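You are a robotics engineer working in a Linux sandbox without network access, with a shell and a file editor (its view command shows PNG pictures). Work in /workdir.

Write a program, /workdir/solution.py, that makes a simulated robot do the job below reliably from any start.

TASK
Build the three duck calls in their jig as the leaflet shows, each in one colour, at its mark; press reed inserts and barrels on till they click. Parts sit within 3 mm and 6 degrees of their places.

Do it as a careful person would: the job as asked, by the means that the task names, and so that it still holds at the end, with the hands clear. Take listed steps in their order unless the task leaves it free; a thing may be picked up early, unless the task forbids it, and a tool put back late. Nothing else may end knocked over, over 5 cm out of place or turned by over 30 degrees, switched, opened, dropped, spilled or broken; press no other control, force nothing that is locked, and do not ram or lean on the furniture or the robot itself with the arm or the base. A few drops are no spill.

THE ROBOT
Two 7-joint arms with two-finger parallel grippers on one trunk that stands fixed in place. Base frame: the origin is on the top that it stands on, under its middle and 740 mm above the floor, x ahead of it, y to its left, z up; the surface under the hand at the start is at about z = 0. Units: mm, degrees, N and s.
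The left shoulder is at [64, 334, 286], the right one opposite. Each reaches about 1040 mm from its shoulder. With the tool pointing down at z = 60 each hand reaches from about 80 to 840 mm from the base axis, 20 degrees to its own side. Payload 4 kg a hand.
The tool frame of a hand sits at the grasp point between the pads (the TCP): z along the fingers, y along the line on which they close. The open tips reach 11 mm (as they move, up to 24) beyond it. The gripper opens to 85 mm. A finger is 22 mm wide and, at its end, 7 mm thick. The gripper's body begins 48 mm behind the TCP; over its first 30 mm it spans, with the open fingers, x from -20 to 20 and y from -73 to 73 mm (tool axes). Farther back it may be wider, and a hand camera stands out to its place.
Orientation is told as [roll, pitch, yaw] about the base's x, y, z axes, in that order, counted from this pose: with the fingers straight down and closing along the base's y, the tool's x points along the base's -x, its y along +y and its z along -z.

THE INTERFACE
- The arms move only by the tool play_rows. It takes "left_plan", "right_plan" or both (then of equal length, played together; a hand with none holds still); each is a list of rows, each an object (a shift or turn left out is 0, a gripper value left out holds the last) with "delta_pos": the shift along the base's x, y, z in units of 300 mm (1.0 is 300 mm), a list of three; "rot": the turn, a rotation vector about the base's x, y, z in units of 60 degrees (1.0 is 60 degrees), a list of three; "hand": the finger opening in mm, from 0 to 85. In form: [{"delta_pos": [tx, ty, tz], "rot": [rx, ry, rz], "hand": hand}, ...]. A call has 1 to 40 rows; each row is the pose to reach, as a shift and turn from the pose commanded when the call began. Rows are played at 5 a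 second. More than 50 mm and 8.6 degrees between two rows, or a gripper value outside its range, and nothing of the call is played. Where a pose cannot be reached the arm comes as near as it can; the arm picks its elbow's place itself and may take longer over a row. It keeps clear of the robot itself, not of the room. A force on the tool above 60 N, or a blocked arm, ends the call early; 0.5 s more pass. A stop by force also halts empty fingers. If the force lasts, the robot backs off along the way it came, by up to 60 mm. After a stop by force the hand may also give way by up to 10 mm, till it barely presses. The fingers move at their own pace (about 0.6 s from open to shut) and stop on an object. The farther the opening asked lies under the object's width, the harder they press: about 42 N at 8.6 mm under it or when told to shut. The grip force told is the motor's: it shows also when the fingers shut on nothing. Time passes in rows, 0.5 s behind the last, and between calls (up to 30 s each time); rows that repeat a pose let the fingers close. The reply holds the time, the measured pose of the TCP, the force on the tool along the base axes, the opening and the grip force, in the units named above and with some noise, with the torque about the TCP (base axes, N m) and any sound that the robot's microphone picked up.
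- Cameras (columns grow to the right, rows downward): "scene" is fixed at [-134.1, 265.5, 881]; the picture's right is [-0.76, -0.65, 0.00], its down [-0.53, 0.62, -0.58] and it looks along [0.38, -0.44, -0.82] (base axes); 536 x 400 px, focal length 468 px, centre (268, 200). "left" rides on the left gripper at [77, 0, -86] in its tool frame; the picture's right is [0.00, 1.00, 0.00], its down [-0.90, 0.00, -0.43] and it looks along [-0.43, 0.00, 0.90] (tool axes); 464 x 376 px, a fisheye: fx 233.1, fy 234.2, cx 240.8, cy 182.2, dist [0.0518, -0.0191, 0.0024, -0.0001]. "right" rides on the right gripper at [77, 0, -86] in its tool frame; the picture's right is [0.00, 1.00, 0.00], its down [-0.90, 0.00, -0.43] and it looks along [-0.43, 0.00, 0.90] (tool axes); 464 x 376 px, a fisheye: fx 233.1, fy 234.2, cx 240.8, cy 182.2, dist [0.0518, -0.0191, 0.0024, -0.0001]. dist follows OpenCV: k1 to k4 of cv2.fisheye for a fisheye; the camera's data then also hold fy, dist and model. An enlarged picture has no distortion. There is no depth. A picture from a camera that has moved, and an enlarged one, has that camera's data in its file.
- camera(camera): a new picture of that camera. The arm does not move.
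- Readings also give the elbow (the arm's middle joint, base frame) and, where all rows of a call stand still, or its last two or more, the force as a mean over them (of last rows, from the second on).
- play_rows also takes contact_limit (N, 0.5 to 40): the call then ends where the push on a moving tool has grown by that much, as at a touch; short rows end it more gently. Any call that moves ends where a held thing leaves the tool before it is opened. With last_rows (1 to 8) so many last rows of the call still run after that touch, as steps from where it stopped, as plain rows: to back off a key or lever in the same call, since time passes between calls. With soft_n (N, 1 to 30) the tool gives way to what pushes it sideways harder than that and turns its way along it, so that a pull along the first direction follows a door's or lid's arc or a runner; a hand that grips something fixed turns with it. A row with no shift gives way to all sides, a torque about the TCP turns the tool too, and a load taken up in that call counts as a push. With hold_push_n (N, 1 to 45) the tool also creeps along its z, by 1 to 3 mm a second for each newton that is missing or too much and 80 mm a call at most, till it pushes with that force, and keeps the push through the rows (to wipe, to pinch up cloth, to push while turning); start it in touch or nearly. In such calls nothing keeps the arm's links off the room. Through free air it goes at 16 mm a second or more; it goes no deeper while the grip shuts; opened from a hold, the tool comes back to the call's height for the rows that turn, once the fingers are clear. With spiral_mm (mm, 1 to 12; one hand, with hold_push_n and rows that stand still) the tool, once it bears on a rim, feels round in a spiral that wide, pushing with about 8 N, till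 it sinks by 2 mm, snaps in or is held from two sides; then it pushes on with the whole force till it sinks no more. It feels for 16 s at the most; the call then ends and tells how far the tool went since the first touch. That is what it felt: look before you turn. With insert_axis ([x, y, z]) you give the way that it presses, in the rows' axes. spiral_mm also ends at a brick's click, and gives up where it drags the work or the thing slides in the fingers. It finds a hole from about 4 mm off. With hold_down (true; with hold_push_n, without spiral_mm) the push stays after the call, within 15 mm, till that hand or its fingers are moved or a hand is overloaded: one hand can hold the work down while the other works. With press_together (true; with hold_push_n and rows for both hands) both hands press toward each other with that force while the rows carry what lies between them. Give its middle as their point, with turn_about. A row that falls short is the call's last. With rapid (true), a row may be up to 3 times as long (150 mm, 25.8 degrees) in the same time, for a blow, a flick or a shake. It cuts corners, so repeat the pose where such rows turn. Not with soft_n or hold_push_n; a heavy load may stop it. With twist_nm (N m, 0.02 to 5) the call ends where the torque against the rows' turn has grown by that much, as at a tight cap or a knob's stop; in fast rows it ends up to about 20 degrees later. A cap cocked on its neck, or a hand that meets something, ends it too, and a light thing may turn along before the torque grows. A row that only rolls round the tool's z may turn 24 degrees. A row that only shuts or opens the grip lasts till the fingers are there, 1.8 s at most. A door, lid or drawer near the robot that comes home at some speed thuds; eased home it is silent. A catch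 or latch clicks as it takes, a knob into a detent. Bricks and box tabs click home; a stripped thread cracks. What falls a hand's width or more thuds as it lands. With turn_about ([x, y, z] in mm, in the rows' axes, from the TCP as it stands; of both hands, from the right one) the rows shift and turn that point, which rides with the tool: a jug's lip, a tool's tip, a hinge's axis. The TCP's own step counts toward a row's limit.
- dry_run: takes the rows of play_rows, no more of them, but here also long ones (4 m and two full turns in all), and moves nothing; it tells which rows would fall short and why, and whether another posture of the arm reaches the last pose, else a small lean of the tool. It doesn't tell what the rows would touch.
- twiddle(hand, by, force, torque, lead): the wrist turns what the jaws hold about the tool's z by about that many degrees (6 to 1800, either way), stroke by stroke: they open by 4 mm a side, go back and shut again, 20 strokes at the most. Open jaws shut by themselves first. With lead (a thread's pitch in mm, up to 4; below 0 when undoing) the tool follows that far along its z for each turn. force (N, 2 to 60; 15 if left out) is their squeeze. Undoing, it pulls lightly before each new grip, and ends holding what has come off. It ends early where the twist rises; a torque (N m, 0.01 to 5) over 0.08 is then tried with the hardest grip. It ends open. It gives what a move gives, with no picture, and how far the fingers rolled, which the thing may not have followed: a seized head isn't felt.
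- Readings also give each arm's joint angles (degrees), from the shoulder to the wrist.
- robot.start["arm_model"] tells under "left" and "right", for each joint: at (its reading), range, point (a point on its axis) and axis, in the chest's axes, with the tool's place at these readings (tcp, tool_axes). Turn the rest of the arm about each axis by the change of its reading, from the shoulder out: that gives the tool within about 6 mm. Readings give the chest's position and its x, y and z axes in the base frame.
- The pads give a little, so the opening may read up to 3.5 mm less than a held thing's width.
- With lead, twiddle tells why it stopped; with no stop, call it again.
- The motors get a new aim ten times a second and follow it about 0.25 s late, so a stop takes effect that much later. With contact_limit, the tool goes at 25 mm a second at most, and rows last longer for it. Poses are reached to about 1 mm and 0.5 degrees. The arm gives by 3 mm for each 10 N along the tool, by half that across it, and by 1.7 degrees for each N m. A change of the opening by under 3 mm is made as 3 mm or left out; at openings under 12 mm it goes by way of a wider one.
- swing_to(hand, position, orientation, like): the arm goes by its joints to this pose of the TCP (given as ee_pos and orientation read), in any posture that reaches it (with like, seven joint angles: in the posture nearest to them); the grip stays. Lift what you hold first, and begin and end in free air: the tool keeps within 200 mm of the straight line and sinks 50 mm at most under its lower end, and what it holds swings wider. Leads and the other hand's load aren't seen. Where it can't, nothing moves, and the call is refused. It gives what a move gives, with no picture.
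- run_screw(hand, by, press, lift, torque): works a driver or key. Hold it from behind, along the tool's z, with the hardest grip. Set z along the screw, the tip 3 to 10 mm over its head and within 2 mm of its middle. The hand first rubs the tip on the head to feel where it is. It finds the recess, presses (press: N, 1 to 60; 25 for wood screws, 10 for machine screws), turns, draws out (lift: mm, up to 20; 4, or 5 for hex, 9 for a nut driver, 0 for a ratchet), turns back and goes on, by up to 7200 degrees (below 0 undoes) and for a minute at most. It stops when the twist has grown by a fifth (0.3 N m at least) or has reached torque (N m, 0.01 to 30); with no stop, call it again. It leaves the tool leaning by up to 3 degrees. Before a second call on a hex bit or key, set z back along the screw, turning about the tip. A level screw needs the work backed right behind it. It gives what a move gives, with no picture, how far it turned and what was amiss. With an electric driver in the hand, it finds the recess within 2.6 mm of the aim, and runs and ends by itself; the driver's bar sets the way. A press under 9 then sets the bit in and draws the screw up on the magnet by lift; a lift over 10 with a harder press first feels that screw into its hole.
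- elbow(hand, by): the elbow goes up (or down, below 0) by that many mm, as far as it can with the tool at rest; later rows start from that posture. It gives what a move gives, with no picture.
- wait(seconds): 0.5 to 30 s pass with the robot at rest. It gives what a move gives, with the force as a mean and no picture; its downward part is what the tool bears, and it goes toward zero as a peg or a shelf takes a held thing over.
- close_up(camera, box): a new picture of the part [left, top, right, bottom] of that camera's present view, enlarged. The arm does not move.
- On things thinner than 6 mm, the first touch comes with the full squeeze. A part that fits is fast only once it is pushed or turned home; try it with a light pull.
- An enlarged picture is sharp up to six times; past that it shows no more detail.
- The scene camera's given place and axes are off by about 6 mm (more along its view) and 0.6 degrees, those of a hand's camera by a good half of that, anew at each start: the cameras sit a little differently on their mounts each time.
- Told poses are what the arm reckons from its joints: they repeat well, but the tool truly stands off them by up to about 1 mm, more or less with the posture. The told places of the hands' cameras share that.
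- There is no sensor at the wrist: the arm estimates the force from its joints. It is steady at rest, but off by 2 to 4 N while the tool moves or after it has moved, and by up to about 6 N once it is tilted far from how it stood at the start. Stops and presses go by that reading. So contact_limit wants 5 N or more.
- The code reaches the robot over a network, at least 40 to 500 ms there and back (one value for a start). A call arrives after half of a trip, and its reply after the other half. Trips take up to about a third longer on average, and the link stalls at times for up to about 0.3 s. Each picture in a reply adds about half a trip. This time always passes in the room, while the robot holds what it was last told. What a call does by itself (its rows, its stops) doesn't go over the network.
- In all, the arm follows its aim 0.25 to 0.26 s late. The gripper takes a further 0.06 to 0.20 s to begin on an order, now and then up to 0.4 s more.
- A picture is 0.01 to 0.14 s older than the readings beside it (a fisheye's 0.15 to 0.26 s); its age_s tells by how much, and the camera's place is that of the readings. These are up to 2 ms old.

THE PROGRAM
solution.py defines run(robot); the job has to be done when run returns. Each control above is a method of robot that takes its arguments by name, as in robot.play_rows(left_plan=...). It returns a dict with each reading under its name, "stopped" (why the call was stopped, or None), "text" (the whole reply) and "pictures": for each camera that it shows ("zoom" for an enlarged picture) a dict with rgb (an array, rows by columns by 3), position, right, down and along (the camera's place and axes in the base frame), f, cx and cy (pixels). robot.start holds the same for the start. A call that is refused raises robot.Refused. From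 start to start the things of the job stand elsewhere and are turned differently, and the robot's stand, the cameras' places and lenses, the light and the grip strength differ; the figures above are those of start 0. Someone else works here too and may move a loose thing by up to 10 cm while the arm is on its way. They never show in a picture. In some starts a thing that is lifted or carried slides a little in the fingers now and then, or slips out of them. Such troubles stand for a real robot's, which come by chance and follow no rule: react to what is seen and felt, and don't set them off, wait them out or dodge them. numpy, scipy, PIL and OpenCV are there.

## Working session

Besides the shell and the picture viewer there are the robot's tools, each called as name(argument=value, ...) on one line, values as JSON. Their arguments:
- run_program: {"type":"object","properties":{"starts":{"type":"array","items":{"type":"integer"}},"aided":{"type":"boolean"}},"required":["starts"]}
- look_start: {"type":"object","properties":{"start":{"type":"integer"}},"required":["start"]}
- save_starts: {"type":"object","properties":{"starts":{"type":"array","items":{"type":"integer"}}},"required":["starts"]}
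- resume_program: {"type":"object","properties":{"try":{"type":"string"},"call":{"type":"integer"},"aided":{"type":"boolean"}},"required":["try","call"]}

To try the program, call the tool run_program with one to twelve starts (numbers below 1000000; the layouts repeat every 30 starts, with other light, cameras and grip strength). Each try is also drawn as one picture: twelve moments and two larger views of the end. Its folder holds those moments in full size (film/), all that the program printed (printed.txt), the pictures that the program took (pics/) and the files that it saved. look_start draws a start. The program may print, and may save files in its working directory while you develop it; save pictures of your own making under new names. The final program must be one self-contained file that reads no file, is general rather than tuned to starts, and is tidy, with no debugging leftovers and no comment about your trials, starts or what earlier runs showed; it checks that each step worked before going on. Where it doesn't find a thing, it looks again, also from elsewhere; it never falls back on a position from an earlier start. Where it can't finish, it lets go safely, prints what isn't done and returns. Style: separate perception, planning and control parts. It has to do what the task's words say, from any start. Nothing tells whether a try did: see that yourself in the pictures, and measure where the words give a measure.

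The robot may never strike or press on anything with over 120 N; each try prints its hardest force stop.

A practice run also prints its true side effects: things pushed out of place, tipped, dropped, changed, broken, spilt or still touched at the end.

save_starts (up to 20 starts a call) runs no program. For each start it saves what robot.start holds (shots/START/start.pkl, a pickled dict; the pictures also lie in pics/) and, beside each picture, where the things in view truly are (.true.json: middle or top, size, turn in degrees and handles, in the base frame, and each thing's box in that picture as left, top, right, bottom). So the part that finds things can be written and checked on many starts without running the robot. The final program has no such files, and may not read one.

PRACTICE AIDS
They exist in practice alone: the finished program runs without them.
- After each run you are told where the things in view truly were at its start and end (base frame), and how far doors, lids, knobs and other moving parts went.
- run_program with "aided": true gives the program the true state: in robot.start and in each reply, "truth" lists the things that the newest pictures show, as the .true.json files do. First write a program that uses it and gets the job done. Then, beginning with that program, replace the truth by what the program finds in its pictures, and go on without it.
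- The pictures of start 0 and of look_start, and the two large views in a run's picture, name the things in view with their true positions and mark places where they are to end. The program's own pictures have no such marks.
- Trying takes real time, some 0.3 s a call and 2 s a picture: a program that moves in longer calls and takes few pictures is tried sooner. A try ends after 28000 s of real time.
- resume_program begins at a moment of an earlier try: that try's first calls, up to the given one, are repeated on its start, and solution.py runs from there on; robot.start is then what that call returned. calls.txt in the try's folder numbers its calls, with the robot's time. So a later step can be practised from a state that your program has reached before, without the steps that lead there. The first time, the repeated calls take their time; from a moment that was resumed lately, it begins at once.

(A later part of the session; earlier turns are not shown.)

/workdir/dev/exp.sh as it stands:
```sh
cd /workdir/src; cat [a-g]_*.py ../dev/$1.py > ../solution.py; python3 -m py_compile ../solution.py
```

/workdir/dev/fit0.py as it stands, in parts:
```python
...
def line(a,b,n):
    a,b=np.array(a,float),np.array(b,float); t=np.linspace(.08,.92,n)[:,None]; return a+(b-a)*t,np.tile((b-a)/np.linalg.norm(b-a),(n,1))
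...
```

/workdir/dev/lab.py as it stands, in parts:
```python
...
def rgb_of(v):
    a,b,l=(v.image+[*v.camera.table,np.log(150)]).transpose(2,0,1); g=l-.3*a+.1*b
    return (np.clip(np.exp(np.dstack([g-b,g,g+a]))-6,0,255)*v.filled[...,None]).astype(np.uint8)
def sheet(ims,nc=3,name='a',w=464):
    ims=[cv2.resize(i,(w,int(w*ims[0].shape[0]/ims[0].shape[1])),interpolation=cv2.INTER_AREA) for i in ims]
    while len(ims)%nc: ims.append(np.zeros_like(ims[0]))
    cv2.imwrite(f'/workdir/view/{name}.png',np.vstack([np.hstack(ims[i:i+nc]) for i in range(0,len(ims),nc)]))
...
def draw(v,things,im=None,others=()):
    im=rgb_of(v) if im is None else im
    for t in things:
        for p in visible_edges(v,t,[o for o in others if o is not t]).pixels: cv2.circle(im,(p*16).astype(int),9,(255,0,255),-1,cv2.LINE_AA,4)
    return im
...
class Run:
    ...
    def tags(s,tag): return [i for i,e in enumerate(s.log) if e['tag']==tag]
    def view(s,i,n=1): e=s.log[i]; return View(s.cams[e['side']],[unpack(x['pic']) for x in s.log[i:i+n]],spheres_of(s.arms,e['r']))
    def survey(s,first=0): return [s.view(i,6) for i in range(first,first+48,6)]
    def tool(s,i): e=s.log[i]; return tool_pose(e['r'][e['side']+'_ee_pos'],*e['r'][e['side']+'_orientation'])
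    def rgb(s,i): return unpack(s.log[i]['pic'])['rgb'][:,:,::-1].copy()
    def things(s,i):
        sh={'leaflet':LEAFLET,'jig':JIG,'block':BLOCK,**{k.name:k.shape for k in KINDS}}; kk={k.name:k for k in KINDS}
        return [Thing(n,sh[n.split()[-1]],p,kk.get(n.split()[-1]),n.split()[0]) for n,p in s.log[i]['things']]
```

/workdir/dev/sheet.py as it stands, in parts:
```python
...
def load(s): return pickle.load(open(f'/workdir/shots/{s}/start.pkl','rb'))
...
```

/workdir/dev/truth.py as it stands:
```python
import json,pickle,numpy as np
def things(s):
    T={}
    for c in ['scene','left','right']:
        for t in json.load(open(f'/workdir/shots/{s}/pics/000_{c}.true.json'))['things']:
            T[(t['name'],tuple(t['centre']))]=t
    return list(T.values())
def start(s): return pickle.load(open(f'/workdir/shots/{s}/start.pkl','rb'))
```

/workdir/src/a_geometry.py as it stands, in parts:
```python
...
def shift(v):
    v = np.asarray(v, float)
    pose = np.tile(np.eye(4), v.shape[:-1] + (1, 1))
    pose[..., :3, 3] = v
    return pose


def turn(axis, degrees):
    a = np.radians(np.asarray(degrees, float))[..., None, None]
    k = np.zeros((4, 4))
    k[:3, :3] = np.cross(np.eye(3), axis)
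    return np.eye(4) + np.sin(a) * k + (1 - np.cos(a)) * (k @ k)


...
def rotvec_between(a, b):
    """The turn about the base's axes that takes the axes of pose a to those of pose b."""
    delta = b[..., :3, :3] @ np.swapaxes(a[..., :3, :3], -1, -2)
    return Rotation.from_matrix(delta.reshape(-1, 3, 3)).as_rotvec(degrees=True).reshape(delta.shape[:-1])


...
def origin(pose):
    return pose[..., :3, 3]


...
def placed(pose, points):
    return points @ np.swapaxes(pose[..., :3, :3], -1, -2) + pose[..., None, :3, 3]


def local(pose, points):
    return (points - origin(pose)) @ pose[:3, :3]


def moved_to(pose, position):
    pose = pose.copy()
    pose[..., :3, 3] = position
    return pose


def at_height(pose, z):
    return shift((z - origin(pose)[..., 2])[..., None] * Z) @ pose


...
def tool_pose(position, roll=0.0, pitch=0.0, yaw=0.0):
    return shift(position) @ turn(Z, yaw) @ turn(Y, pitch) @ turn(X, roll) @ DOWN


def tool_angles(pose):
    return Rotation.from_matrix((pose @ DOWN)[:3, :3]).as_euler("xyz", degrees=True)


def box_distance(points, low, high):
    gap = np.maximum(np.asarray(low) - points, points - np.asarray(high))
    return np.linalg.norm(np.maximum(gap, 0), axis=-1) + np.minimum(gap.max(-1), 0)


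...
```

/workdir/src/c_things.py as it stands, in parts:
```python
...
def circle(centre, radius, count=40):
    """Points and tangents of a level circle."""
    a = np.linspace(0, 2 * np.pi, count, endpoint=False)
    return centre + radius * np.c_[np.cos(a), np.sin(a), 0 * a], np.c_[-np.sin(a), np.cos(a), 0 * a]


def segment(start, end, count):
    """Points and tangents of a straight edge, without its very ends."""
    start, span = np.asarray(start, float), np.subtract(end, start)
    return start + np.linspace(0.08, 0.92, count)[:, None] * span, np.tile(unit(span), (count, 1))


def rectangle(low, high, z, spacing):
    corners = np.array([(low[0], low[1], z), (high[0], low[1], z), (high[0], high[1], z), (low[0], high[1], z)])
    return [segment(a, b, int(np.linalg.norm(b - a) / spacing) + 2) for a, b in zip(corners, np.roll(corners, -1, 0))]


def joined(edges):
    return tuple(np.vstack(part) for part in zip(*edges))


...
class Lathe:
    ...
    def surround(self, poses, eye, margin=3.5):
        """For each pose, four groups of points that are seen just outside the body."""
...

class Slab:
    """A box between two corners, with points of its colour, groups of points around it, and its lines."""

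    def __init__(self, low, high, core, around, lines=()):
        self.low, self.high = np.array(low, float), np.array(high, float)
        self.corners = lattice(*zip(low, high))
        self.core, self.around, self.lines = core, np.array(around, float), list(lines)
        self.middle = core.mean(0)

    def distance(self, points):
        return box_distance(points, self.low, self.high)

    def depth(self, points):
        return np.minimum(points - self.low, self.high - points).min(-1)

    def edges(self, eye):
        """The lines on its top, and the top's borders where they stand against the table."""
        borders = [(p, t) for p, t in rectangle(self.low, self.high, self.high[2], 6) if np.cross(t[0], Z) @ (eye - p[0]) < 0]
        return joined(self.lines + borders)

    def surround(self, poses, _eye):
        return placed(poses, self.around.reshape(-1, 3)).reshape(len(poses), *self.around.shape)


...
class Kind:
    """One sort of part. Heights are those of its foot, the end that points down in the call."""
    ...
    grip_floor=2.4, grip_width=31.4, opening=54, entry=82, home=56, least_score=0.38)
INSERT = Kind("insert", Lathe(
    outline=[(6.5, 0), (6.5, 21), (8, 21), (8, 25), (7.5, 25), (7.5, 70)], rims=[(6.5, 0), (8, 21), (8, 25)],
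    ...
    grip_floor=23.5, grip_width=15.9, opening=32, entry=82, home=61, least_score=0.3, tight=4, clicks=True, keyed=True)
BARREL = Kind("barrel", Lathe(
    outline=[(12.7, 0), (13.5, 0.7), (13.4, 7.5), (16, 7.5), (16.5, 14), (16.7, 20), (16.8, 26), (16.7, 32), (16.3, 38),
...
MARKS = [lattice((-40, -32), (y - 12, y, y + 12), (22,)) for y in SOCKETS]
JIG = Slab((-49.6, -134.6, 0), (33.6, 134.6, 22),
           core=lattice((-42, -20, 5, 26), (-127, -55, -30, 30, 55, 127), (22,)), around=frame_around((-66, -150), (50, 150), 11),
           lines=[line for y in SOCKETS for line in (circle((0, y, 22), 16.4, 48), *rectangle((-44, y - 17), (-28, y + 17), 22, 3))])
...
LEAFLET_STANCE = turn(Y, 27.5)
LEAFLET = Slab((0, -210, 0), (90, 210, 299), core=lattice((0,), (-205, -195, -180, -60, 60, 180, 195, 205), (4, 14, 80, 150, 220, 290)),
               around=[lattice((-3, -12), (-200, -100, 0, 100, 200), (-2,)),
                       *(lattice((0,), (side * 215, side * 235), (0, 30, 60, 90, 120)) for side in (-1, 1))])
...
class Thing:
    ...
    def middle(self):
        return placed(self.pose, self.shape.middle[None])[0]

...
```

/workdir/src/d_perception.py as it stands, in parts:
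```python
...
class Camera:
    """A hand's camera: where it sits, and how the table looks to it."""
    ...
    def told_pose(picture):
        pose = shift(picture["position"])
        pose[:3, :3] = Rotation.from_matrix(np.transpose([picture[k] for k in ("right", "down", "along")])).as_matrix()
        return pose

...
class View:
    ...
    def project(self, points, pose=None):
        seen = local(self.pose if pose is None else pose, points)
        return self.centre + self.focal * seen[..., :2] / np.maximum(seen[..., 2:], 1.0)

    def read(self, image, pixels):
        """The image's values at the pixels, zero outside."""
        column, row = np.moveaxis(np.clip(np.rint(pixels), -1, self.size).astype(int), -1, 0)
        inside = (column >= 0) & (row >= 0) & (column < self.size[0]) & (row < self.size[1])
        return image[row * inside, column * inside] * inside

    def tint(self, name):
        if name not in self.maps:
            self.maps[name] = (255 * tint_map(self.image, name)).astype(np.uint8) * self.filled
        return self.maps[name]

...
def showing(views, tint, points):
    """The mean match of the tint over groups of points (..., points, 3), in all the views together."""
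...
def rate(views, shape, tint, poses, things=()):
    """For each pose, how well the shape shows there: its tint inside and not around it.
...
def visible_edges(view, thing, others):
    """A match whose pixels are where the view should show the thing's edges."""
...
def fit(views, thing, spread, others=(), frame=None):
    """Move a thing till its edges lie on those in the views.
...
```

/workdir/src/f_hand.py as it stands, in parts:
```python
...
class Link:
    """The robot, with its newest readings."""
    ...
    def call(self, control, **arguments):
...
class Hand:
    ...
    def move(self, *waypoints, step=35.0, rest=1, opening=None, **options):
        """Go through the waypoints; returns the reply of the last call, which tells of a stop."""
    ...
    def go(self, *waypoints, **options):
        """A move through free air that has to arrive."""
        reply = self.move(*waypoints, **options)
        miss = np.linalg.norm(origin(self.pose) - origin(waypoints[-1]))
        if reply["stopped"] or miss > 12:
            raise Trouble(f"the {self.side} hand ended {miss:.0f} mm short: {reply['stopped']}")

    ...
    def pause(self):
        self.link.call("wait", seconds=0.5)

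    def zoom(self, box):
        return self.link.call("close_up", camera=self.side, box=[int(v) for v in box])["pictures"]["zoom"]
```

```bash
cd /workdir; n(){ grep -v "force on the tool changed" runs/020_start$1/notes.txt | cut -c1-170; }; n 8 | head -48; echo; echo =====2; n 2 | sed -n '/== orange insert/,$p' | head -24
```

```text
leaflet 0.65 [565.95 -85.33   0.  ]
jig 0.61 [286.03 -67.74   0.  ]
pic 48 jig t 137.7
pic 49 jig t 140.5
pic 50 jig t 156.5
pic 51 jig t 159.4
calibrated [-0.83 -2.6   0.   -0.01  0.02 -0.64 -2.09 -1.48  0.02  0.02  0.05  0.07] [286.82 -65.13   0.  ] -179.93
misfit 0.19
pic 52 jig t 183.7
pic 53 jig t 186.7
pic 54 jig t 202.2
pic 55 jig t 205.0
calibrated [ 0.7  -2.35  0.02 -0.01  0.04 -0.68  1.15 -1.48  3.43 -0.21  0.05  0.02] [285.3  -65.41   0.02] -179.97
misfit 0.24
block 0.81 [[0.   0.02 0.56]
 [0.   0.47 0.04]
 [0.68 0.   0.01]] [ 0.35 -0.35]
bell orange [0.82 0.49 0.35 0.35 0.31 0.28]
bell green [0.84 0.79 0.68 0.43 0.39 0.23]
bell white [0.72 0.42 0.42 0.4  0.39 0.39]
band brass [0.76 0.69 0.29 0.24 0.23 0.23]
barrel orange [0.82 0.63 0.5  0.41 0.39 0.37]
barrel green [0.85 0.45 0.39 0.38 0.38 0.36]
barrel white [0.75 0.72 0.54 0.48 0.42 0.36]
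ends orange barrel [2.09 3.86]
settle 0.66 [ 318.75 -249.25   16.8 ]
ends green barrel [2.04 3.13]
settle 0.59 [223.33 -57.88  16.8 ]
ends white barrel [3.72 1.78]
settle 0.7 [ 490.94 -260.35   16.8 ]
leaflet 0.68 [563.31 -84.26   0.  ]
block 0.85 [[0.   0.01 0.68]
 [0.   0.62 0.03]
 [0.76 0.   0.01]] [-1.04  1.04]
bell orange [0.87 0.83 0.45 0.39 0.36 0.35]
bell green [0.87 0.72 0.45 0.4  0.33 0.27]
bell white [0.81 0.45 0.41 0.38 0.38 0.38]
band brass [0.82 0.64 0.3  0.29 0.26 0.21]
barrel orange [0.85 0.51 0.44 0.41 0.41 0.39]
barrel green [0.93 0.44 0.44 0.4  0.38 0.36]
barrel white [0.82 0.74 0.7  0.47 0.4  0.39]
ends orange barrel [3.41 7.66]
settle 0.56 [ 318.82 -249.41   16.8 ]
ends green barrel [3.46 5.55]
settle 0.42 [223.46 -57.43  16.8 ]
ends white barrel [6.77 2.94]
settle 0.64 [ 490.96 -260.5    16.8 ]
== orange bell right 4.02 [  0. -30. 120.] [  0.   -30.   120.05]

=====2
== orange insert left 8.27 [   0.    -15.   -174.43] [  0.   -15.   179.96]
pic 74 pick t 497.8
near block 0.86 0.68 [1.44 0.46 0.  ] [ 0.    0.   -0.11]
near insert 0.56 1.0 [1.37 0.5  0.  ]
grip 16.1 [0.45 0.01 0.44] [1.2 1.1 0.5]
pic 75 hover t 513.5
held 0.38 [-3.9  -0.59 -0.  ] free 0.54 [-1.29 -0.33 -1.49] [ 0.   -0.51 -0.  ]
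jig 0.77 [-0.88 -0.55  0.  ]
bell 0.62 [-0.08  0.77  0.  ]
lowered [ 1.07 -0.09 19.34] [ 0.4 -1.6  0.5]
pressed 3 [ 1.74 -0.28 19.2 ] [-0.4 -2.8 13.2] False
pic 76 hover t 524.6
held 0.5 [ 0.04  0.01 -0.  ] free 0.68 [-2.49 -0.16 -3.15] [ 0.01 -1.66 -0.  ]
jig 0.82 [-0.8 -0.6  0. ]
bell 0.64 [-0.11  0.79  0.  ]
lowered [ 0.82 -0.1  16.54] [-0.9 -0.6  3. ]
pressed 2 [ 1.31 -0.47 16.42] [ 0.5 -1.  11.1] False
lowered [ 0.42 -0.4  16.34] [-0.7  0.1  1.6]
pressed 2 [ 0.91 -0.37 16.12] [-0.9  0.2  9.6] False
lowered [ 0.86  0.03 16.32] [-0.8  0.4 -0.6]
pressed 3 [ 1.36 -0.64 16.22] [-0.2  0.1 12.3] False
lowered [ 0.28 -0.11 16.69] [-1.3  0.  -0.2]
pressed 3 [ 1.28 -1.2  16.16] [-1.3  0.7 12.2] False
lowered [ 0.32 -0.5  16.77] [ 0.2  0.2 -1.5]
```

```bash
cd /workdir; n(){ grep -v "force on the tool changed" runs/020_start$1/notes.txt | cut -c1-170; }; echo ====7;  n 7 | sed -n '/== white bell/,/== brass/p' | head -40; n 7 | sed -n '/== green insert/,$p' | head -16; echo ====5; n 5 | sed -n '/== green insert/,/TROUBLE/p' | head -6; echo ====3; n 3 | grep -B12 -A2 TROUBLE;  echo ====6; n 6 | grep -B7 TROUBLE | head -8; cat > dev/t5.py <<'E'
from lab import *
ims=[]
R=Run('020_start8'); ims+=[R.rgb(48),R.rgb(49)]; print(R.log[49]['truth'])
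R=Run('020_start2'); ims+=[draw(R.view(i),R.things(i)[-6:-5],R.rgb(i)) for i in (75,76)]; print([t for t in R.log[75]['truth'] if 'insert' in t['name']], origin(R.tool(75)))
R=Run('020_start7'); i=R.tags('hover'); i=[k for k in i if k>70][-3]; ims+=[R.rgb(i)]
R=Run('020_start5'); i=R.tags('pick')[-2]; ims+=[R.rgb(i)]
sheet(ims,3)
E
cd dev; python3 t5.py
```

```text
====7
== white bell right 4.13 [  0.  30. -90.] [ -0.    30.   -59.93]
pic 62 pick t 290.5
near white bell [(0.89, array([-3.19,  2.51,  0.  ]))]
settle 0.51 [277.26 385.63  37.  ]
pic 63 pick t 291.9
near white bell [(0.93, array([-1.27, -1.52,  0.  ]))]
settle 0.44 [276.4  386.64  37.  ]
grip 19.5 [0.2  0.11 0.34] [2.4 0.  0.9]
pic 64 hover t 307.0
held 0.43 [-0.17 -0.22 -0.  ] free 0.55 [ 0.15 -0.12  0.78] [-0.2  -0.11  0.  ]
jig 0.71 [-0.6 -0.8  0. ]
lowered [ 0.12 -0.19  0.46] [ 0.6 -0.5  1.7]
pressed 2 [0.15 0.19 0.29] [-0.2 -1.9  9.8] False
pic 65 done t 320.0
done 0.54 [-0.78 -1.14  0.  ]
== brass band left 2.7 [   0.    0. -120.] [   0.      0.   -119.93]
== green insert left 6.54 [  0.   -15.   176.41] [   0.    -15.   -179.93]
pic 80 pick t 606.3
near block 0.93 0.67 [-0.   -0.48  0.  ] [ 0.    0.   -0.02]
near insert 0.33 1.0 [1.11 0.31 0.  ]
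grip 14.7 [0.74 0.5  0.24] [-0.8  1.3 -0.6]
pic 81 hover t 621.0
held 0.46 [-3.63  0.23 -0.  ] free 0.64 [-5.92  0.   -5.98] [-0.04  8.33  0.01]
jig 0.97 [-0.11  0.36  0.  ]
bell 0.63 [-0.25 -0.21  0.  ]
lowered [ 0.01  0.23 14.64] [-0.2  0.9  1.1]
pressed 2 [ 1.01 -0.17 14.34] [-0.7  1.7 10.4] False
pic 82 hover t 630.0
held 0.64 [0.4  0.6  0.06] free 0.54 [-0.81  0.01 -1.32] [-0.01  1.06  0.  ]
jig 0.85 [0.19 0.54 0.  ]
bell 0.67 [-0.04 -0.29  0.  ]
lowered [ 0.31 -0.05 14.5 ] [ 0.2 -0.8 -0.1]
====5
== green insert right 5.91 [   0.    30.  -179.6] [  0.    30.   179.77]
pic 125 pick t 591.1
near block 0.99 0.83 [0.65 0.72 0.  ] [ 0.    0.   -0.09]
near insert 0.55 0.12 [ 0.39 -0.97  0.  ]
TROUBLE the green insert isn't where it was
== green insert right 5.91 [   0.     30.   -179.74] [  0.    30.   179.77]
====3
held 0.58 [0.74 0.03 0.  ] free 0.59 [-0.33  0.59  0.26] [ 0.72  0.42 -0.  ]
jig 0.85 [ 0.13 -1.04  0.  ]
lowered [0.29 0.33 0.1 ] [ 1.3 -1.9 -1.1]
pressed 3 [ 0.72  0.45 -0.09] [-0.9 -3.6 13.4] False
pic 64 done t 341.0
done 0.61 [-0.25 -0.96  0.  ]
== brass band left 0.0 [  0.   0. 150.] [  0.     0.   150.03]
pic 65 pick t 359.3
near brass band [(0.7, array([0.35, 0.5 , 0.  ]))]
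settle 0.66 [216.63 -28.96   7.  ]
grip 32.4 [ 0.27 -0.54 -0.14] [-1.2  0.8  1.4]
  heard 369.5 None stopped in row 1 (left hand): the held thing left the tool; the commanded pose is now the measured one
TROUBLE the left hand ended 191 mm short: stopped in row 1 (left hand): the held thing left the tool; the commanded pose is now the measured one
leaflet 0.63 [777.25 449.08   0.  ]
block 0.79 [[0.69 0.   0.01]
====6
pic 67 done t 442.3
done 0.5 [-0.11  1.51  0.  ]
== brass band left 2.23 [-0. 15. 60.] [-0.   15.   29.94]
pic 68 pick t 458.4
near brass band [(0.83, array([-0.72,  3.5 ,  0.  ]))]
settle 0.56 [ 268.12 -231.83    7.  ]
grip 0.0 [-0.22 -0.27  0.39] [-2.3  0.2  3.3]
TROUBLE the fingers didn't get hold of the brass band
[{'name': 'orange call bell', 'centre': [148.0, 285.0, 37.0], 'size': [32.0, 32.0, 74.0], 'yaw': -43.0, 'tilt': 0, 'foot_top_z': [0.0, 74.0]}, {'name': 'brass band', 'centre': [451.0, -55.0, 7.0], 'size': [32.0, 32.0, 14.0], 'yaw': 61.0, 'tilt': 0, 'foot_top_z': [0.0, 14.0]}, {'name': 'green call bell', 'centre': [522.0, -19.0, 37.0], 'size': [32.0, 32.0, 74.0], 'yaw': 101.0, 'tilt': 0, 'foot_top_z': [0.0, 74.0]}, {'name': 'brass band', 'centre': [270.0, -143.0, 7.0], 'size': [32.0, 32.0, 14.0], 'yaw': 162.0, 'tilt': 0, 'foot_top_z': [0.0, 14.0]}, {'name': 'white call bell', 'centre': [269.0, 79.0, 37.0], 'size': [32.0, 32.0, 74.0], 'yaw': -66.0, 'tilt': 0, 'foot_top_z': [0.0, 74.0]}, {'name': 'brass band', 'centre': [155.0, -173.0, 7.0], 'size': [32.0, 32.0, 14.0], 'yaw': 108.0, 'tilt': 0, 'foot_top_z': [0.0, 14.0]}, {'name': 'orange reed insert', 'centre': [332.0, 183.0, 39.0], 'size': [16.0, 16.0, 70.0], 'yaw': -116.0, 'tilt': 0, 'foot_top_z': [4.0, 74.0]}, {'name': 'orange call barrel', 'centre': [319.0, -248.0, 16.0], 'size': [34.0, 34.0, 85.0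], 'yaw': -64.0, 'tilt': 92, 'foot_top_z': [-2.0, 34.0]}, {'name': 'green reed insert', 'centre': [353.0, 226.0, 39.0], 'size': [16.0, 16.0, 70.0], 'yaw': -116.0, 'tilt': 0, 'foot_top_z': [4.0, 74.0]}, {'name': 'green call barrel', 'centre': [224.0, -57.0, 16.0], 'size': [34.0, 34.0, 85.0], 'yaw': -178.0, 'tilt': 92, 'foot_top_z': [-2.0, 34.0]}, {'name': 'white reed insert', 'centre': [374.0, 270.0, 39.0], 'size': [16.0, 16.0, 70.0], 'yaw': -116.0, 'tilt': 0, 'foot_top_z': [4.0, 74.0]}, {'name': 'white call barrel', 'centre': [492.0, -261.0, 16.0], 'size': [34.0, 34.0, 85.0], 'yaw': 72.0, 'tilt': 92, 'foot_top_z': [-2.0, 34.0]}, {'name': 'reed block', 'centre': [353.0, 226.0, 10.0], 'size': [150.0, 45.0, 20.0], 'yaw': -116.0, 'tilt': 0, 'foot_top_z': [0.0, 20.0]}, {'name': 'duck call set leaflet', 'centre': [659.0, -88.0, 133.0], 'size': [420.0, 193.0, 265.0], 'yaw': -90.0, 'tilt': 0, 'foot_top_z': [0.0, 265.0]}]
[{'name': 'orange reed insert', 'centre': [357.0, 169.0, 162.0], 'size': [16.0, 16.0, 70.0], 'yaw': -90.0, 'tilt': 0, 'foot_top_z': [127.0, 197.0]}, {'name': 'green reed insert', 'centre': [480.0, 362.0, 39.0], 'size': [16.0, 16.0, 70.0], 'yaw': -84.0, 'tilt': 0, 'foot_top_z': [4.0, 74.0]}, {'name': 'white reed insert', 'centre': [475.0, 409.0, 39.0], 'size': [16.0, 16.0, 70.0], 'yaw': -84.0, 'tilt': 0, 'foot_top_z': [4.0, 74.0]}] [362.1 168.4 176.7]
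```

View /workdir/view/a.png

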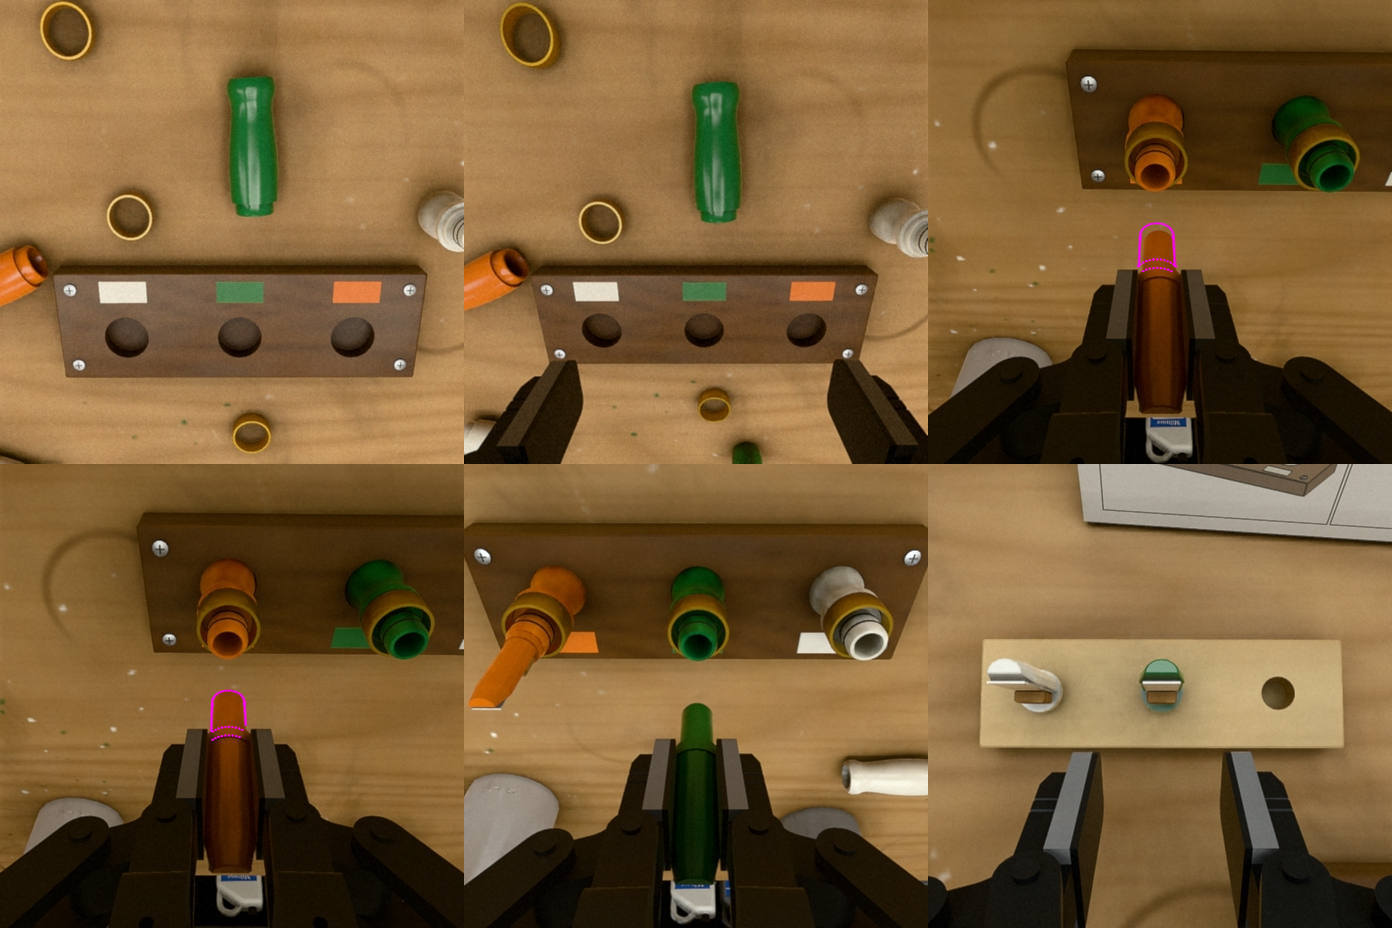

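```bash
cd /workdir; grep -n " 63[78]\.[0-9] s" runs/017_start4/calls.txt; cat > dev/x1.py <<'E'

import pickle
np.set_printoptions(precision=1, suppress=True, linewidth=200)
def note(*a): pass
def run(robot):
    st=pickle.load(open('/workdir/shots/4/start.pkl','rb')) if False else robot.start
    L=Link(robot); h=Hand('right',L); l=Hand('left',L); out=[]
    l.go(shift(190*Z)@l.pose); foot=origin(l.pose)-Z*40
    def shot(name,target,half=42):
        h.pause(); p=L.call('camera',camera='right')['pictures']['right']
        x,y,z=local(Camera.told_pose(p),target); r=np.hypot(x,y); a=np.arctan2(r,z); a*=np.polyval([*p['dist'][::-1],1],a*a)
        c=np.array([p['cx']+p['f']*a*x/r,p['cy']+p['fy']*a*y/r]); c=np.clip(c,half,[464-half,376-half])
        out.append((name,h.zoom(np.r_[c-half,c+half]),h.pose,l.pose))
    def stand(target,az,dist):
        d=np.array([np.cos(np.radians(az)),np.sin(np.radians(az)),0]); P=np.eye(4); P[:3,:3]=np.c_[-Z,np.cross(d,-Z),d]
        return moved_to(P,target-d*(dist-86)+77*Z)
    def goto(P):
        hi=at_height(P,max(380,origin(P)[2])); h.go(at_height(h.pose,max(380,origin(h.pose)[2])))
        L.call('swing_to',hand='right',position=origin(hi).tolist(),orientation=tool_angles(hi).tolist()); h.go(P)
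    G=np.array([358,35,108.])
    try:
        goto(stand(foot+20*Z,90,215)); shot('held side',foot+10*Z)
        h.go(stand(foot+20*Z,50,215)); shot('held 50',foot+10*Z)
        l.go(shift((0,300,0))@l.pose)
        h.go(stand(G+80*Z,90,170)); h.go(stand(G,90,170)); shot('side',G,50)
        h.go(stand(G+100*Z,60,150),stand(G+100*Z,20,150)); h.go(stand(G,20,150)); shot('front20',G,50)
    except Exception as e: print(e)
    pickle.dump(out,open('o.pkl','wb'))
E
sh dev/exp.sh x1
```

```text
307:307 637.5 s play_rows
308:308 637.8 s close_up
```

resume_program(try="017_start4", call=307)

```text
start 4: the program ran to its end; ended at 651 s after 8 calls; force stops 0; side effects: calls reed2 is still touched; picture: runs/021_start4/film.png
truly, at the start (base frame, mm): orange call bell middle [126.0, 180.0, 37.0], turned -2.0 degrees; brass band middle [499.0, -34.0, 7.0], turned -80.0 degrees; green call bell middle [324.0, 313.0, 37.0], turned -63.0 degrees; brass band middle [268.0, -302.0, 7.0], turned 70.0 degrees; white call bell middle [480.0, 33.0, 37.0], turned 73.0 degrees; brass band middle [156.0, -280.0, 7.0], turned -166.0 degrees; orange reed insert middle [493.0, 218.0, 39.0], turned -102.0 degrees; orange call barrel middle [137.0, 26.0, 16.0], turned -14.0 degrees; green reed insert middle [502.0, 265.0, 39.0], turned -102.0 degrees; green call barrel middle [278.0, -198.0, 16.0], turned -114.0 degrees; white reed insert middle [512.0, 312.0, 39.0], turned -102.0 degrees; white call barrel middle [455.0, -168.0, 16.0], turned 66.0 degrees; reed block middle [502.0, 265.0, 10.0], turned -102.0 degrees; duck call set leaflet middle [661.0, 31.0, 133.0], turned -90.0 degrees
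truly, at the end (base frame, mm): orange call bell middle [358.0, 119.0, 45.0], turned -2.0 degrees; brass band middle [359.0, 119.0, 63.0], turned -80.0 degrees; green call bell middle [358.0, 35.0, 45.0], turned -63.0 degrees; brass band middle [358.0, 35.0, 63.0], turned 72.0 degrees; white call bell middle [358.0, -51.0, 45.0], turned 74.0 degrees; brass band middle [358.0, -51.0, 63.0], turned -165.0 degrees; orange reed insert middle [358.0, 119.0, 95.0], turned -90.0 degrees; orange call barrel middle [137.0, 26.0, 16.0], turned -14.0 degrees; green reed insert middle [358.0, 35.0, 95.0], turned -90.0 degrees; green call barrel middle [278.0, -198.0, 16.0], turned -114.0 degrees; white reed insert middle [355.0, -50.0, 352.0], turned -90.0 degrees; white call barrel middle [455.0, -168.0, 16.0], turned 66.0 degrees; duck call set leaflet middle [661.0, 31.0, 133.0], turned -90.0 degrees
solution.py:1546: UserWarning: Gimbal lock detected. Setting third angle to zero since it is not possible to uniquely determine all angles.
  goto(stand(foot+20*Z,90,215)); shot('held side',foot+10*Z)
the right hand ended 45 mm short: None
```

```bash
cd /workdir; tail -9 runs/021_start4/calls.txt; python3 -c "
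import pickle;o=pickle.load(open('runs/021_start4/o.pkl','rb'));print([x[0] for x in o])"
python3 - <<'E'
s=open('/workdir/dev/x1.py').read()
a=s.index('    def stand'); b=s.index("    except Exception")
s=s[:a]+'''    def stand(target,az,dist,dip=35):
        P=tool_pose(np.zeros(3),pitch=-(90-dip),yaw=az); d=np.array([np.cos(np.radians(az)),np.sin(np.radians(az)),0])
        return moved_to(P,target-d*dist-P[:3,:3]@(77,0,-86))
    def goto(P):
        hi=at_height(P,max(380,origin(P)[2])); h.go(at_height(h.pose,max(380,origin(h.pose)[2])))
        L.call('swing_to',hand='right',position=origin(hi).tolist(),orientation=tool_angles(hi).tolist()); h.move(P)
    G=np.array([358,35,108.])
    try:
        goto(stand(foot+20*Z,90,215,10)); shot('held side',foot+10*Z); print(origin(h.pose),tool_angles(h.pose))
        l.go(shift((0,300,0))@l.pose)
        goto(stand(G+20*Z,90,190,12)); shot('side',G,50);print(origin(h.pose),tool_angles(h.pose))
        goto(stand(G+20*Z,40,150,12)); shot('front40',G,50);print(origin(h.pose),tool_angles(h.pose))
'''+s[b:]
open('/workdir/dev/x1.py','w').write(s)
E
sh dev/exp.sh x1
```

```text
307 637.5 s play_rows
308 639.6 s play_rows
309 640.8 s play_rows
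310 645.2 s swing_to
311 646.5 s play_rows
312 647.8 s wait
313 648.0 s camera
314 648.5 s close_up
315 650.8 s play_rows
['held side']
```

resume_program(try="017_start4", call=307)

```text
start 4: the program ran to its end; ended at 662 s after 16 calls; force stops 0; side effects: calls reed2 is still touched; picture: runs/022_start4/film.png
truly, at the start (base frame, mm): orange call bell middle [126.0, 180.0, 37.0], turned -2.0 degrees; brass band middle [499.0, -34.0, 7.0], turned -80.0 degrees; green call bell middle [324.0, 313.0, 37.0], turned -63.0 degrees; brass band middle [268.0, -302.0, 7.0], turned 70.0 degrees; white call bell middle [480.0, 33.0, 37.0], turned 73.0 degrees; brass band middle [156.0, -280.0, 7.0], turned -166.0 degrees; orange reed insert middle [493.0, 218.0, 39.0], turned -102.0 degrees; orange call barrel middle [137.0, 26.0, 16.0], turned -14.0 degrees; green reed insert middle [502.0, 265.0, 39.0], turned -102.0 degrees; green call barrel middle [278.0, -198.0, 16.0], turned -114.0 degrees; white reed insert middle [512.0, 312.0, 39.0], turned -102.0 degrees; white call barrel middle [455.0, -168.0, 16.0], turned 66.0 degrees; reed block middle [502.0, 265.0, 10.0], turned -102.0 degrees; duck call set leaflet middle [661.0, 31.0, 133.0], turned -90.0 degrees
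truly, at the end (base frame, mm): orange call bell middle [358.0, 119.0, 45.0], turned -2.0 degrees; brass band middle [359.0, 119.0, 63.0], turned -80.0 degrees; green call bell middle [358.0, 35.0, 45.0], turned -63.0 degrees; brass band middle [358.0, 35.0, 63.0], turned 72.0 degrees; white call bell middle [358.0, -51.0, 45.0], turned 74.0 degrees; brass band middle [358.0, -51.0, 63.0], turned -165.0 degrees; orange reed insert middle [358.0, 119.0, 95.0], turned -90.0 degrees; orange call barrel middle [137.0, 26.0, 16.0], turned -14.0 degrees; green reed insert middle [358.0, 35.0, 95.0], turned -90.0 degrees; green call barrel middle [278.0, -198.0, 16.0], turned -114.0 degrees; white reed insert middle [355.0, 250.0, 352.0], turned -90.0 degrees; white call barrel middle [455.0, -168.0, 16.0], turned 66.0 degrees; reed block middle [503.0, 265.0, 10.0], turned -102.0 degrees; duck call set leaflet middle [661.0, 31.0, 133.0], turned -90.0 degrees
[ 358.7 -167.3  405.7] [  0.2 -80.3  89.7]
[358.6 -55.2 185.1] [ -0.2 -77.7  90. ]
swing_to was refused: it found no way there; nothing moved
```

```bash
cd /workdir; cat > dev/t6.py <<'E'
from lab import *
o=pickle.load(open('/workdir/runs/022_start4/o.pkl','rb'))
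ims=[]
for (n,p,hp,lp),c,z0 in zip(o,[np.array([355,-50,0.]),np.array([358,35,0.])],[317,60]):
    # rectify onto the plane y = const
    C=Camera.told_pose(p); S=9
    xs=c[0]+np.arange(-20,20,1/S); zs=z0+np.arange(78,-6,-1/S)
    P=np.stack([*np.meshgrid(xs,zs)],-1); P=np.dstack([P[...,0],0*P[...,0]+c[1],P[...,1]])
    q=local(C,P); px=(np.array([p['cx'],p['cy']])-.5+p['f']*q[...,:2]/q[...,2:]).astype(np.float32)
    im=cv2.remap(p['rgb'][:,:,::-1].copy(),px[...,0],px[...,1],cv2.INTER_CUBIC); im=(255*(im/255)**.6).astype(np.uint8)
    for z in range(-5,78,5): cv2.line(im,(0,int((78-z)*S)),(14,int((78-z)*S)),(0,0,255)); cv2.putText(im,str(z),(16,int((78-z)*S)+4),0,.4,(0,0,255))
    for x in range(-15,20,5): cv2.line(im,(int((x+20)*S),0),(int((x+20)*S),12),(0,0,255))
    ims.append(im); print(origin(C),origin(lp))
cv2.imwrite('/workdir/view/a.png',np.hstack(ims))
E
cd dev; python3 t6.py
```

```text
[ 358.2 -265.5  344.3] [358.7 -50.4 364. ]
[ 357.9 -156.   128.4] [358.8 249.1 364.2]
```

View /workdir/view/a.png

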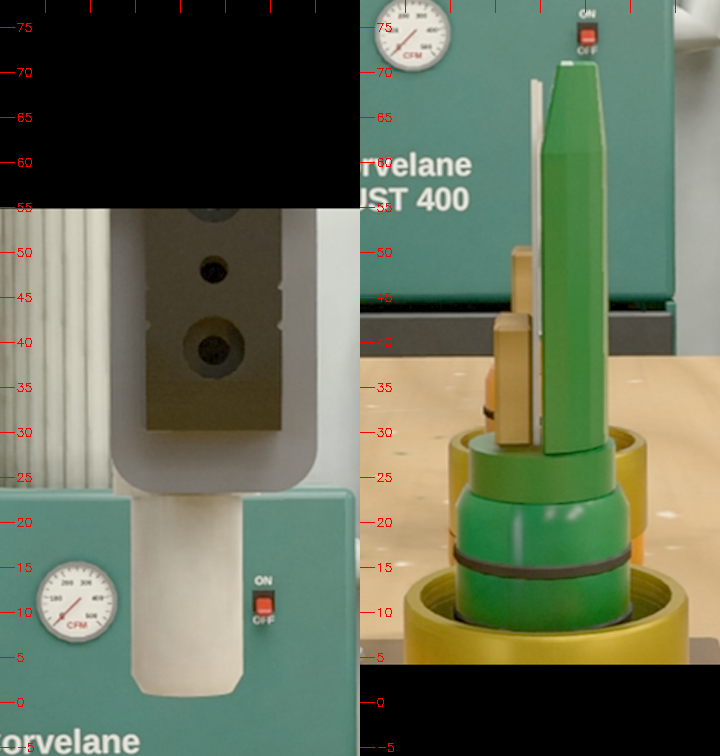

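```bash
cd /workdir
cat > dev/t5.py <<'E'
from lab import *
R=Run('020_start6')
for i in (67,68,69,80,100,117,125):
    print(i,R.log[i]['tag'],R.log[i]['r']['clock'],[(t['centre'],t['yaw']) for t in R.log[i]['truth'] if 'band' in t['name']])
ims=[R.rgb(68)]
R=Run('020_start3'); print([[(t['centre'],t['yaw']) for t in R.log[i]['truth'] if 'band' in t['name']] for i in (65,R.tags('pick')[4])])
V=R.survey(66); ims+=[rgb_of(V[k]) for k in (3,)]
for P in (shift((777,449,0))@LEAFLET_STANCE, R.things(65)[0].pose):
    print(origin(P),[float(showing([v],'white',placed(P,LEAFLET.core)).round(2)) for v in V],showing(V,'white',placed(P,LEAFLET.core)),showing(V,'white',LEAFLET.surround(P[None],None)))
R=Run('020_start8'); V=R.survey(); ims+=[cv2.cvtColor(V[3].tint('dark'),cv2.COLOR_GRAY2BGR),rgb_of(V[3])]
for P in (shift((286,-65,0))@turn(Z,180),shift((358,-65,0))):
    print(rate(V,JIG,'dark',P[None]),showing(V,'any',placed(P,np.vstack(MARKS))),[round(float(fit([R.view(i)],Thing('j',JIG,P),(2,2,0,0,0,1))[1]),2) for i in R.tags('jig')[:4]])
    for v in V:
        px=v.project(placed(P,JIG.core)); ok=v.read(v.filled,px)>0
        if ok.mean()>.5: print(np.median(v.image[px[ok,1].astype(int),px[ok,0].astype(int)],0),end=' ')
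    print()
sheet(ims,2,w=600)
E
cd dev; python3 t5.py
```

```text
67 done 442.3 [([268.0, -233.0, 7.0], 180.0), ([428.0, -332.0, 7.0], 146.0), ([309.0, 170.0, 63.0], 178.0)]
68 pick 458.4 [([268.0, -233.0, 7.0], 180.0), ([428.0, -332.0, 7.0], 146.0), ([309.0, 170.0, 63.0], 178.0)]
69 tile 484.7 [([308.0, -267.0, 7.0], 162.0), ([428.0, -332.0, 7.0], 146.0), ([309.0, 170.0, 63.0], 178.0)]
80 tile 500.2 [([308.0, -267.0, 7.0], 162.0), ([428.0, -332.0, 7.0], 146.0), ([309.0, 170.0, 63.0], 178.0)]
100 tile 559.0 [([308.0, -267.0, 7.0], 162.0), ([428.0, -332.0, 7.0], 146.0), ([309.0, 170.0, 63.0], 178.0)]
117 pick 619.0 [([308.0, -267.0, 7.0], 162.0), ([428.0, -332.0, 7.0], 146.0), ([309.0, 170.0, 63.0], 178.0)]
125 tile 731.2 [([309.0, 85.0, 63.0], 102.0), ([309.0, 0.0, 63.0], 145.0), ([309.0, 170.0, 63.0], 178.0)]
[[([355.0, -195.0, 7.0], -92.0), ([217.0, -31.0, 7.0], 116.0), ([196.0, -350.0, 7.0], -81.0)], [([355.0, -195.0, 7.0], -92.0), ([218.0, -30.0, 7.0], 104.0), ([196.0, -350.0, 7.0], -81.0)]]
[777. 449.   0.] [0.0, 0.45, 0.03, 0.33, 0.0, 0.0, 0.0, 0.0] 0.7401206636500754 [[0.05 0.43 0.21]]
[569.81 -37.4    0.  ] [0.17, 0.33, 0.71, 0.58, 0.33, 0.54, 0.73, 0.69] 0.8186274509803924 [[0.13 0.25 0.37]]
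[0.2] 1.0 [0.44, 0.38, 0.34, 0.34]
[ 0.    0.01 -0.28] [ 0.01  0.05 -0.27] [ 0.01  0.03 -0.29] [ 0.01  0.04 -0.24] 
[0.41] 1.0 [0.8, 0.86, 0.82, 0.76]
[-0.04 -0.19 -0.32] [-0.03 -0.2  -0.35] [ 0.03 -0.06 -0.53] 
```

View /workdir/view/a.png

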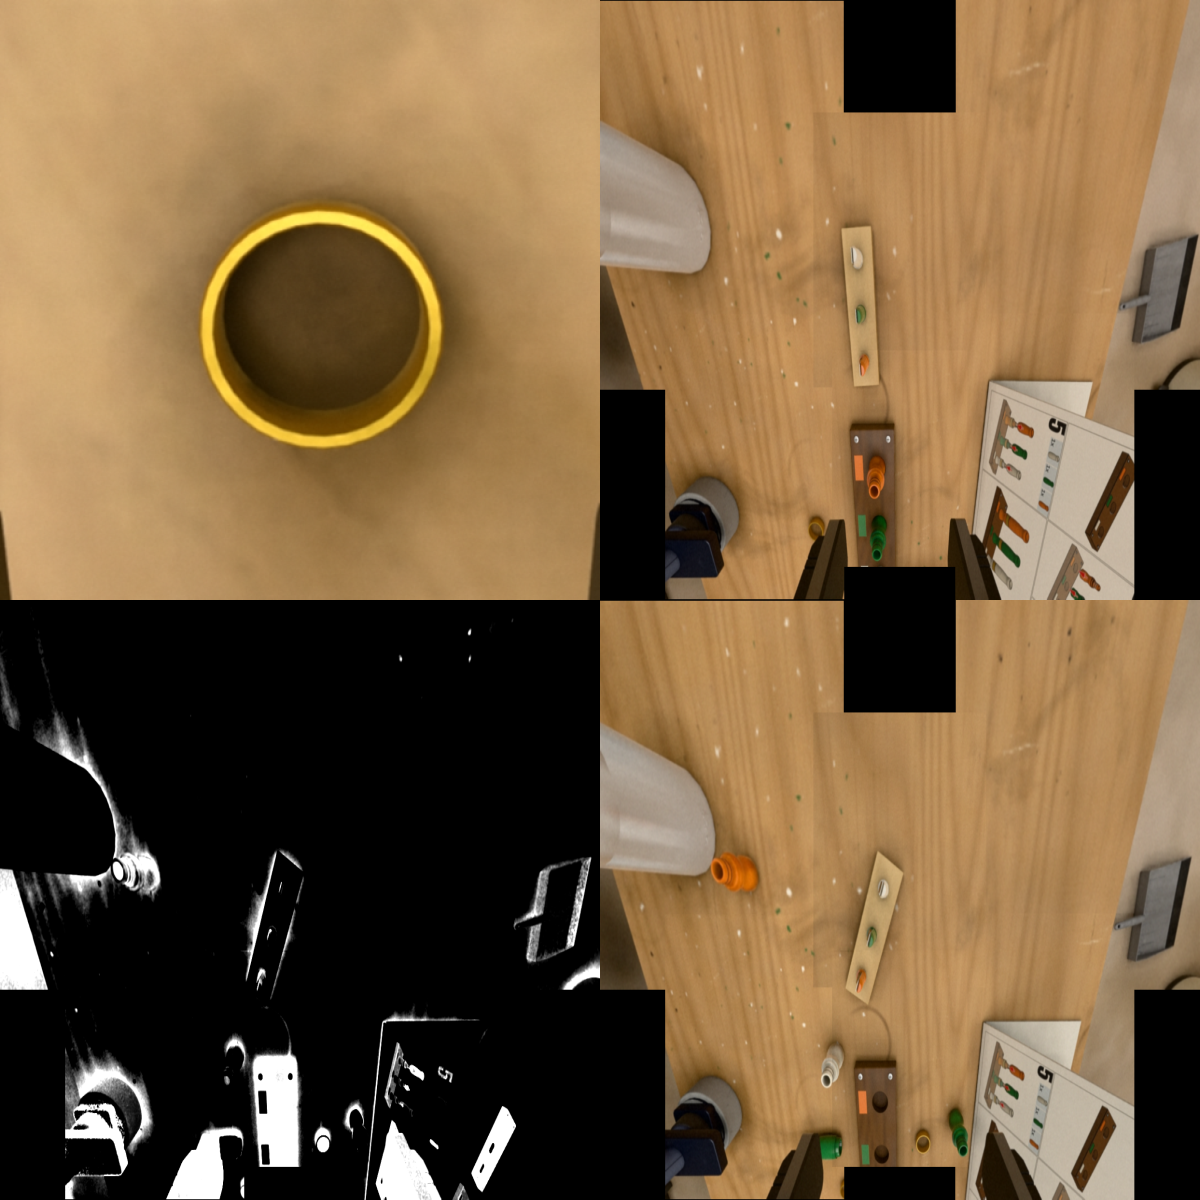

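```bash
cd /workdir; python3 - <<'E'
p='/workdir/src/c_things.py'; s=open(p).read()
s=s.replace('''class Slab:''','''class ReedInsert(Lathe):
    """A round stem and collar under a half-round tone board. The reed and the cork face -x."""
    CORK = ((-5.2, -6, 28), (-1.2, 6, 42))

    def __init__(self):
        super().__init__(outline=[(4.7, 0), (6.2, 2.5), (6.2, 22), (8, 22), (8, 28), (7.4, 28), (7.4, 60), (5.8, 70)],
                         rims=[(4.7, 0), (8, 22), (8, 28)], cores=[(4, 19), (5.5, 24)], round_to=60)
        top = circle((1.7, 0, 70), 4.3, 24)
        lines = [tuple(v[top[0][:, 0] > 1.7] for v in top), segment((1.7, -4.3, 70), (1.7, 4.3, 70), 6),
                 segment((-0.7, -5.5, 68), (-0.7, 5.5, 68), 8), *rectangle(*self.CORK, 42, 2), segment((-5.2, -6, 28), (-5.2, 6, 28), 8)]
        for side in (-1, 1):
            lines += [segment((0, 7.4 * side, 28), (0, 7.4 * side, 60), 24), segment((0, 7.4 * side, 60), (1.7, 4.3 * side, 70), 10),
                      segment((-5.2, 6 * side, 28), (-5.2, 6 * side, 42), 10)]
        self.lines = joined(lines)

    def depth(self, points):
        board = np.minimum(super().depth(points), np.maximum(points[..., 0], 28 - points[..., 2]))
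        return np.maximum(board, -box_distance(points, *self.CORK))

    def edges(self, eye):
        points, tangents = super().edges(eye)
        round_side = (points[:, 2] <= 28) | (points[:, 0] > 1)
        return joined([(points[round_side], tangents[round_side]), self.lines])


class Slab:''')
a=s.index('INSERT = Kind'); b=s.index('BARREL = Kind')
s=s[:a]+'''INSERT = Kind("insert", ReedInsert(), grip_floor=23.5, grip_width=15.5, opening=32, entry=82, home=60, least_score=0.3,
              tight=5, clicks=True, keyed=True)
'''+s[b:]
open(p,'w').write(s)
E
cat > dev/t5.py <<'E'
from lab import *
ims=[]
def show(R,i,name,spread,P=None,zoom=60):
    v=R.view(i); T=R.things(i); t=[t for t in T if t.name==name][0]
    if P is not None: t.pose=P
    p,sh,_=fit([v],t,spread,[]); print(name,round(sh,2),origin(p)-origin(t.pose),rotvec_between(t.pose,p)); t.pose=p
    c=v.project(t.middle[None])[0]; h=zoom; k=464/(2*h)
    im=cv2.warpAffine(R.rgb(i),np.array([[k,0,232-k*c[0]],[0,k,232-k*c[1]]]),(464,464),flags=cv2.INTER_CUBIC); im=(255*(im/255)**.7).astype(np.uint8)
    for q in (visible_edges(v,t,[]).pixels-c)*k+232: cv2.circle(im,(q*16).astype(int),14,(255,0,255),-1,cv2.LINE_AA,4)
    ims.append(im)
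R=Run('020_start5'); i=R.tags('pick')[-2]; show(R,i,'white insert',(1,1,0,0,0,2),zoom=70); show(R,i,'green insert',(1,1,0,0,0,2),zoom=50)
R=Run('017'); show(R,82,'white insert',(1,1,1,0,0,2),zoom=200); show(R,84,'green insert',(1,1,1,0,0,2),zoom=50)
R=Run('020_start2'); show(R,75,'orange insert',(1,1,1,0,1,0),zoom=130)
R=Run('020_start7'); show(R,81,'green insert',(1,1,1,0,1,0),zoom=130)
sheet(ims,3)
E
cd dev; python3 t5.py
```

```text
white insert 0.47 [ 0.7  -0.44  0.  ] [ 0.   0.  -1.4]
green insert 0.45 [1.33 0.27 0.  ] [0.   0.   0.86]
white insert 0.51 [ 2.49  0.25 -0.21] [ 0.    0.   -0.14]
green insert 0.4 [-1.03  0.33 -0.7 ] [ 0.    0.   -1.68]
orange insert 0.56 [-1.53 -0.84  0.25] [0.   0.47 0.  ]
green insert 0.61 [-1.11  0.06  0.49] [-0.    0.27  0.  ]
```

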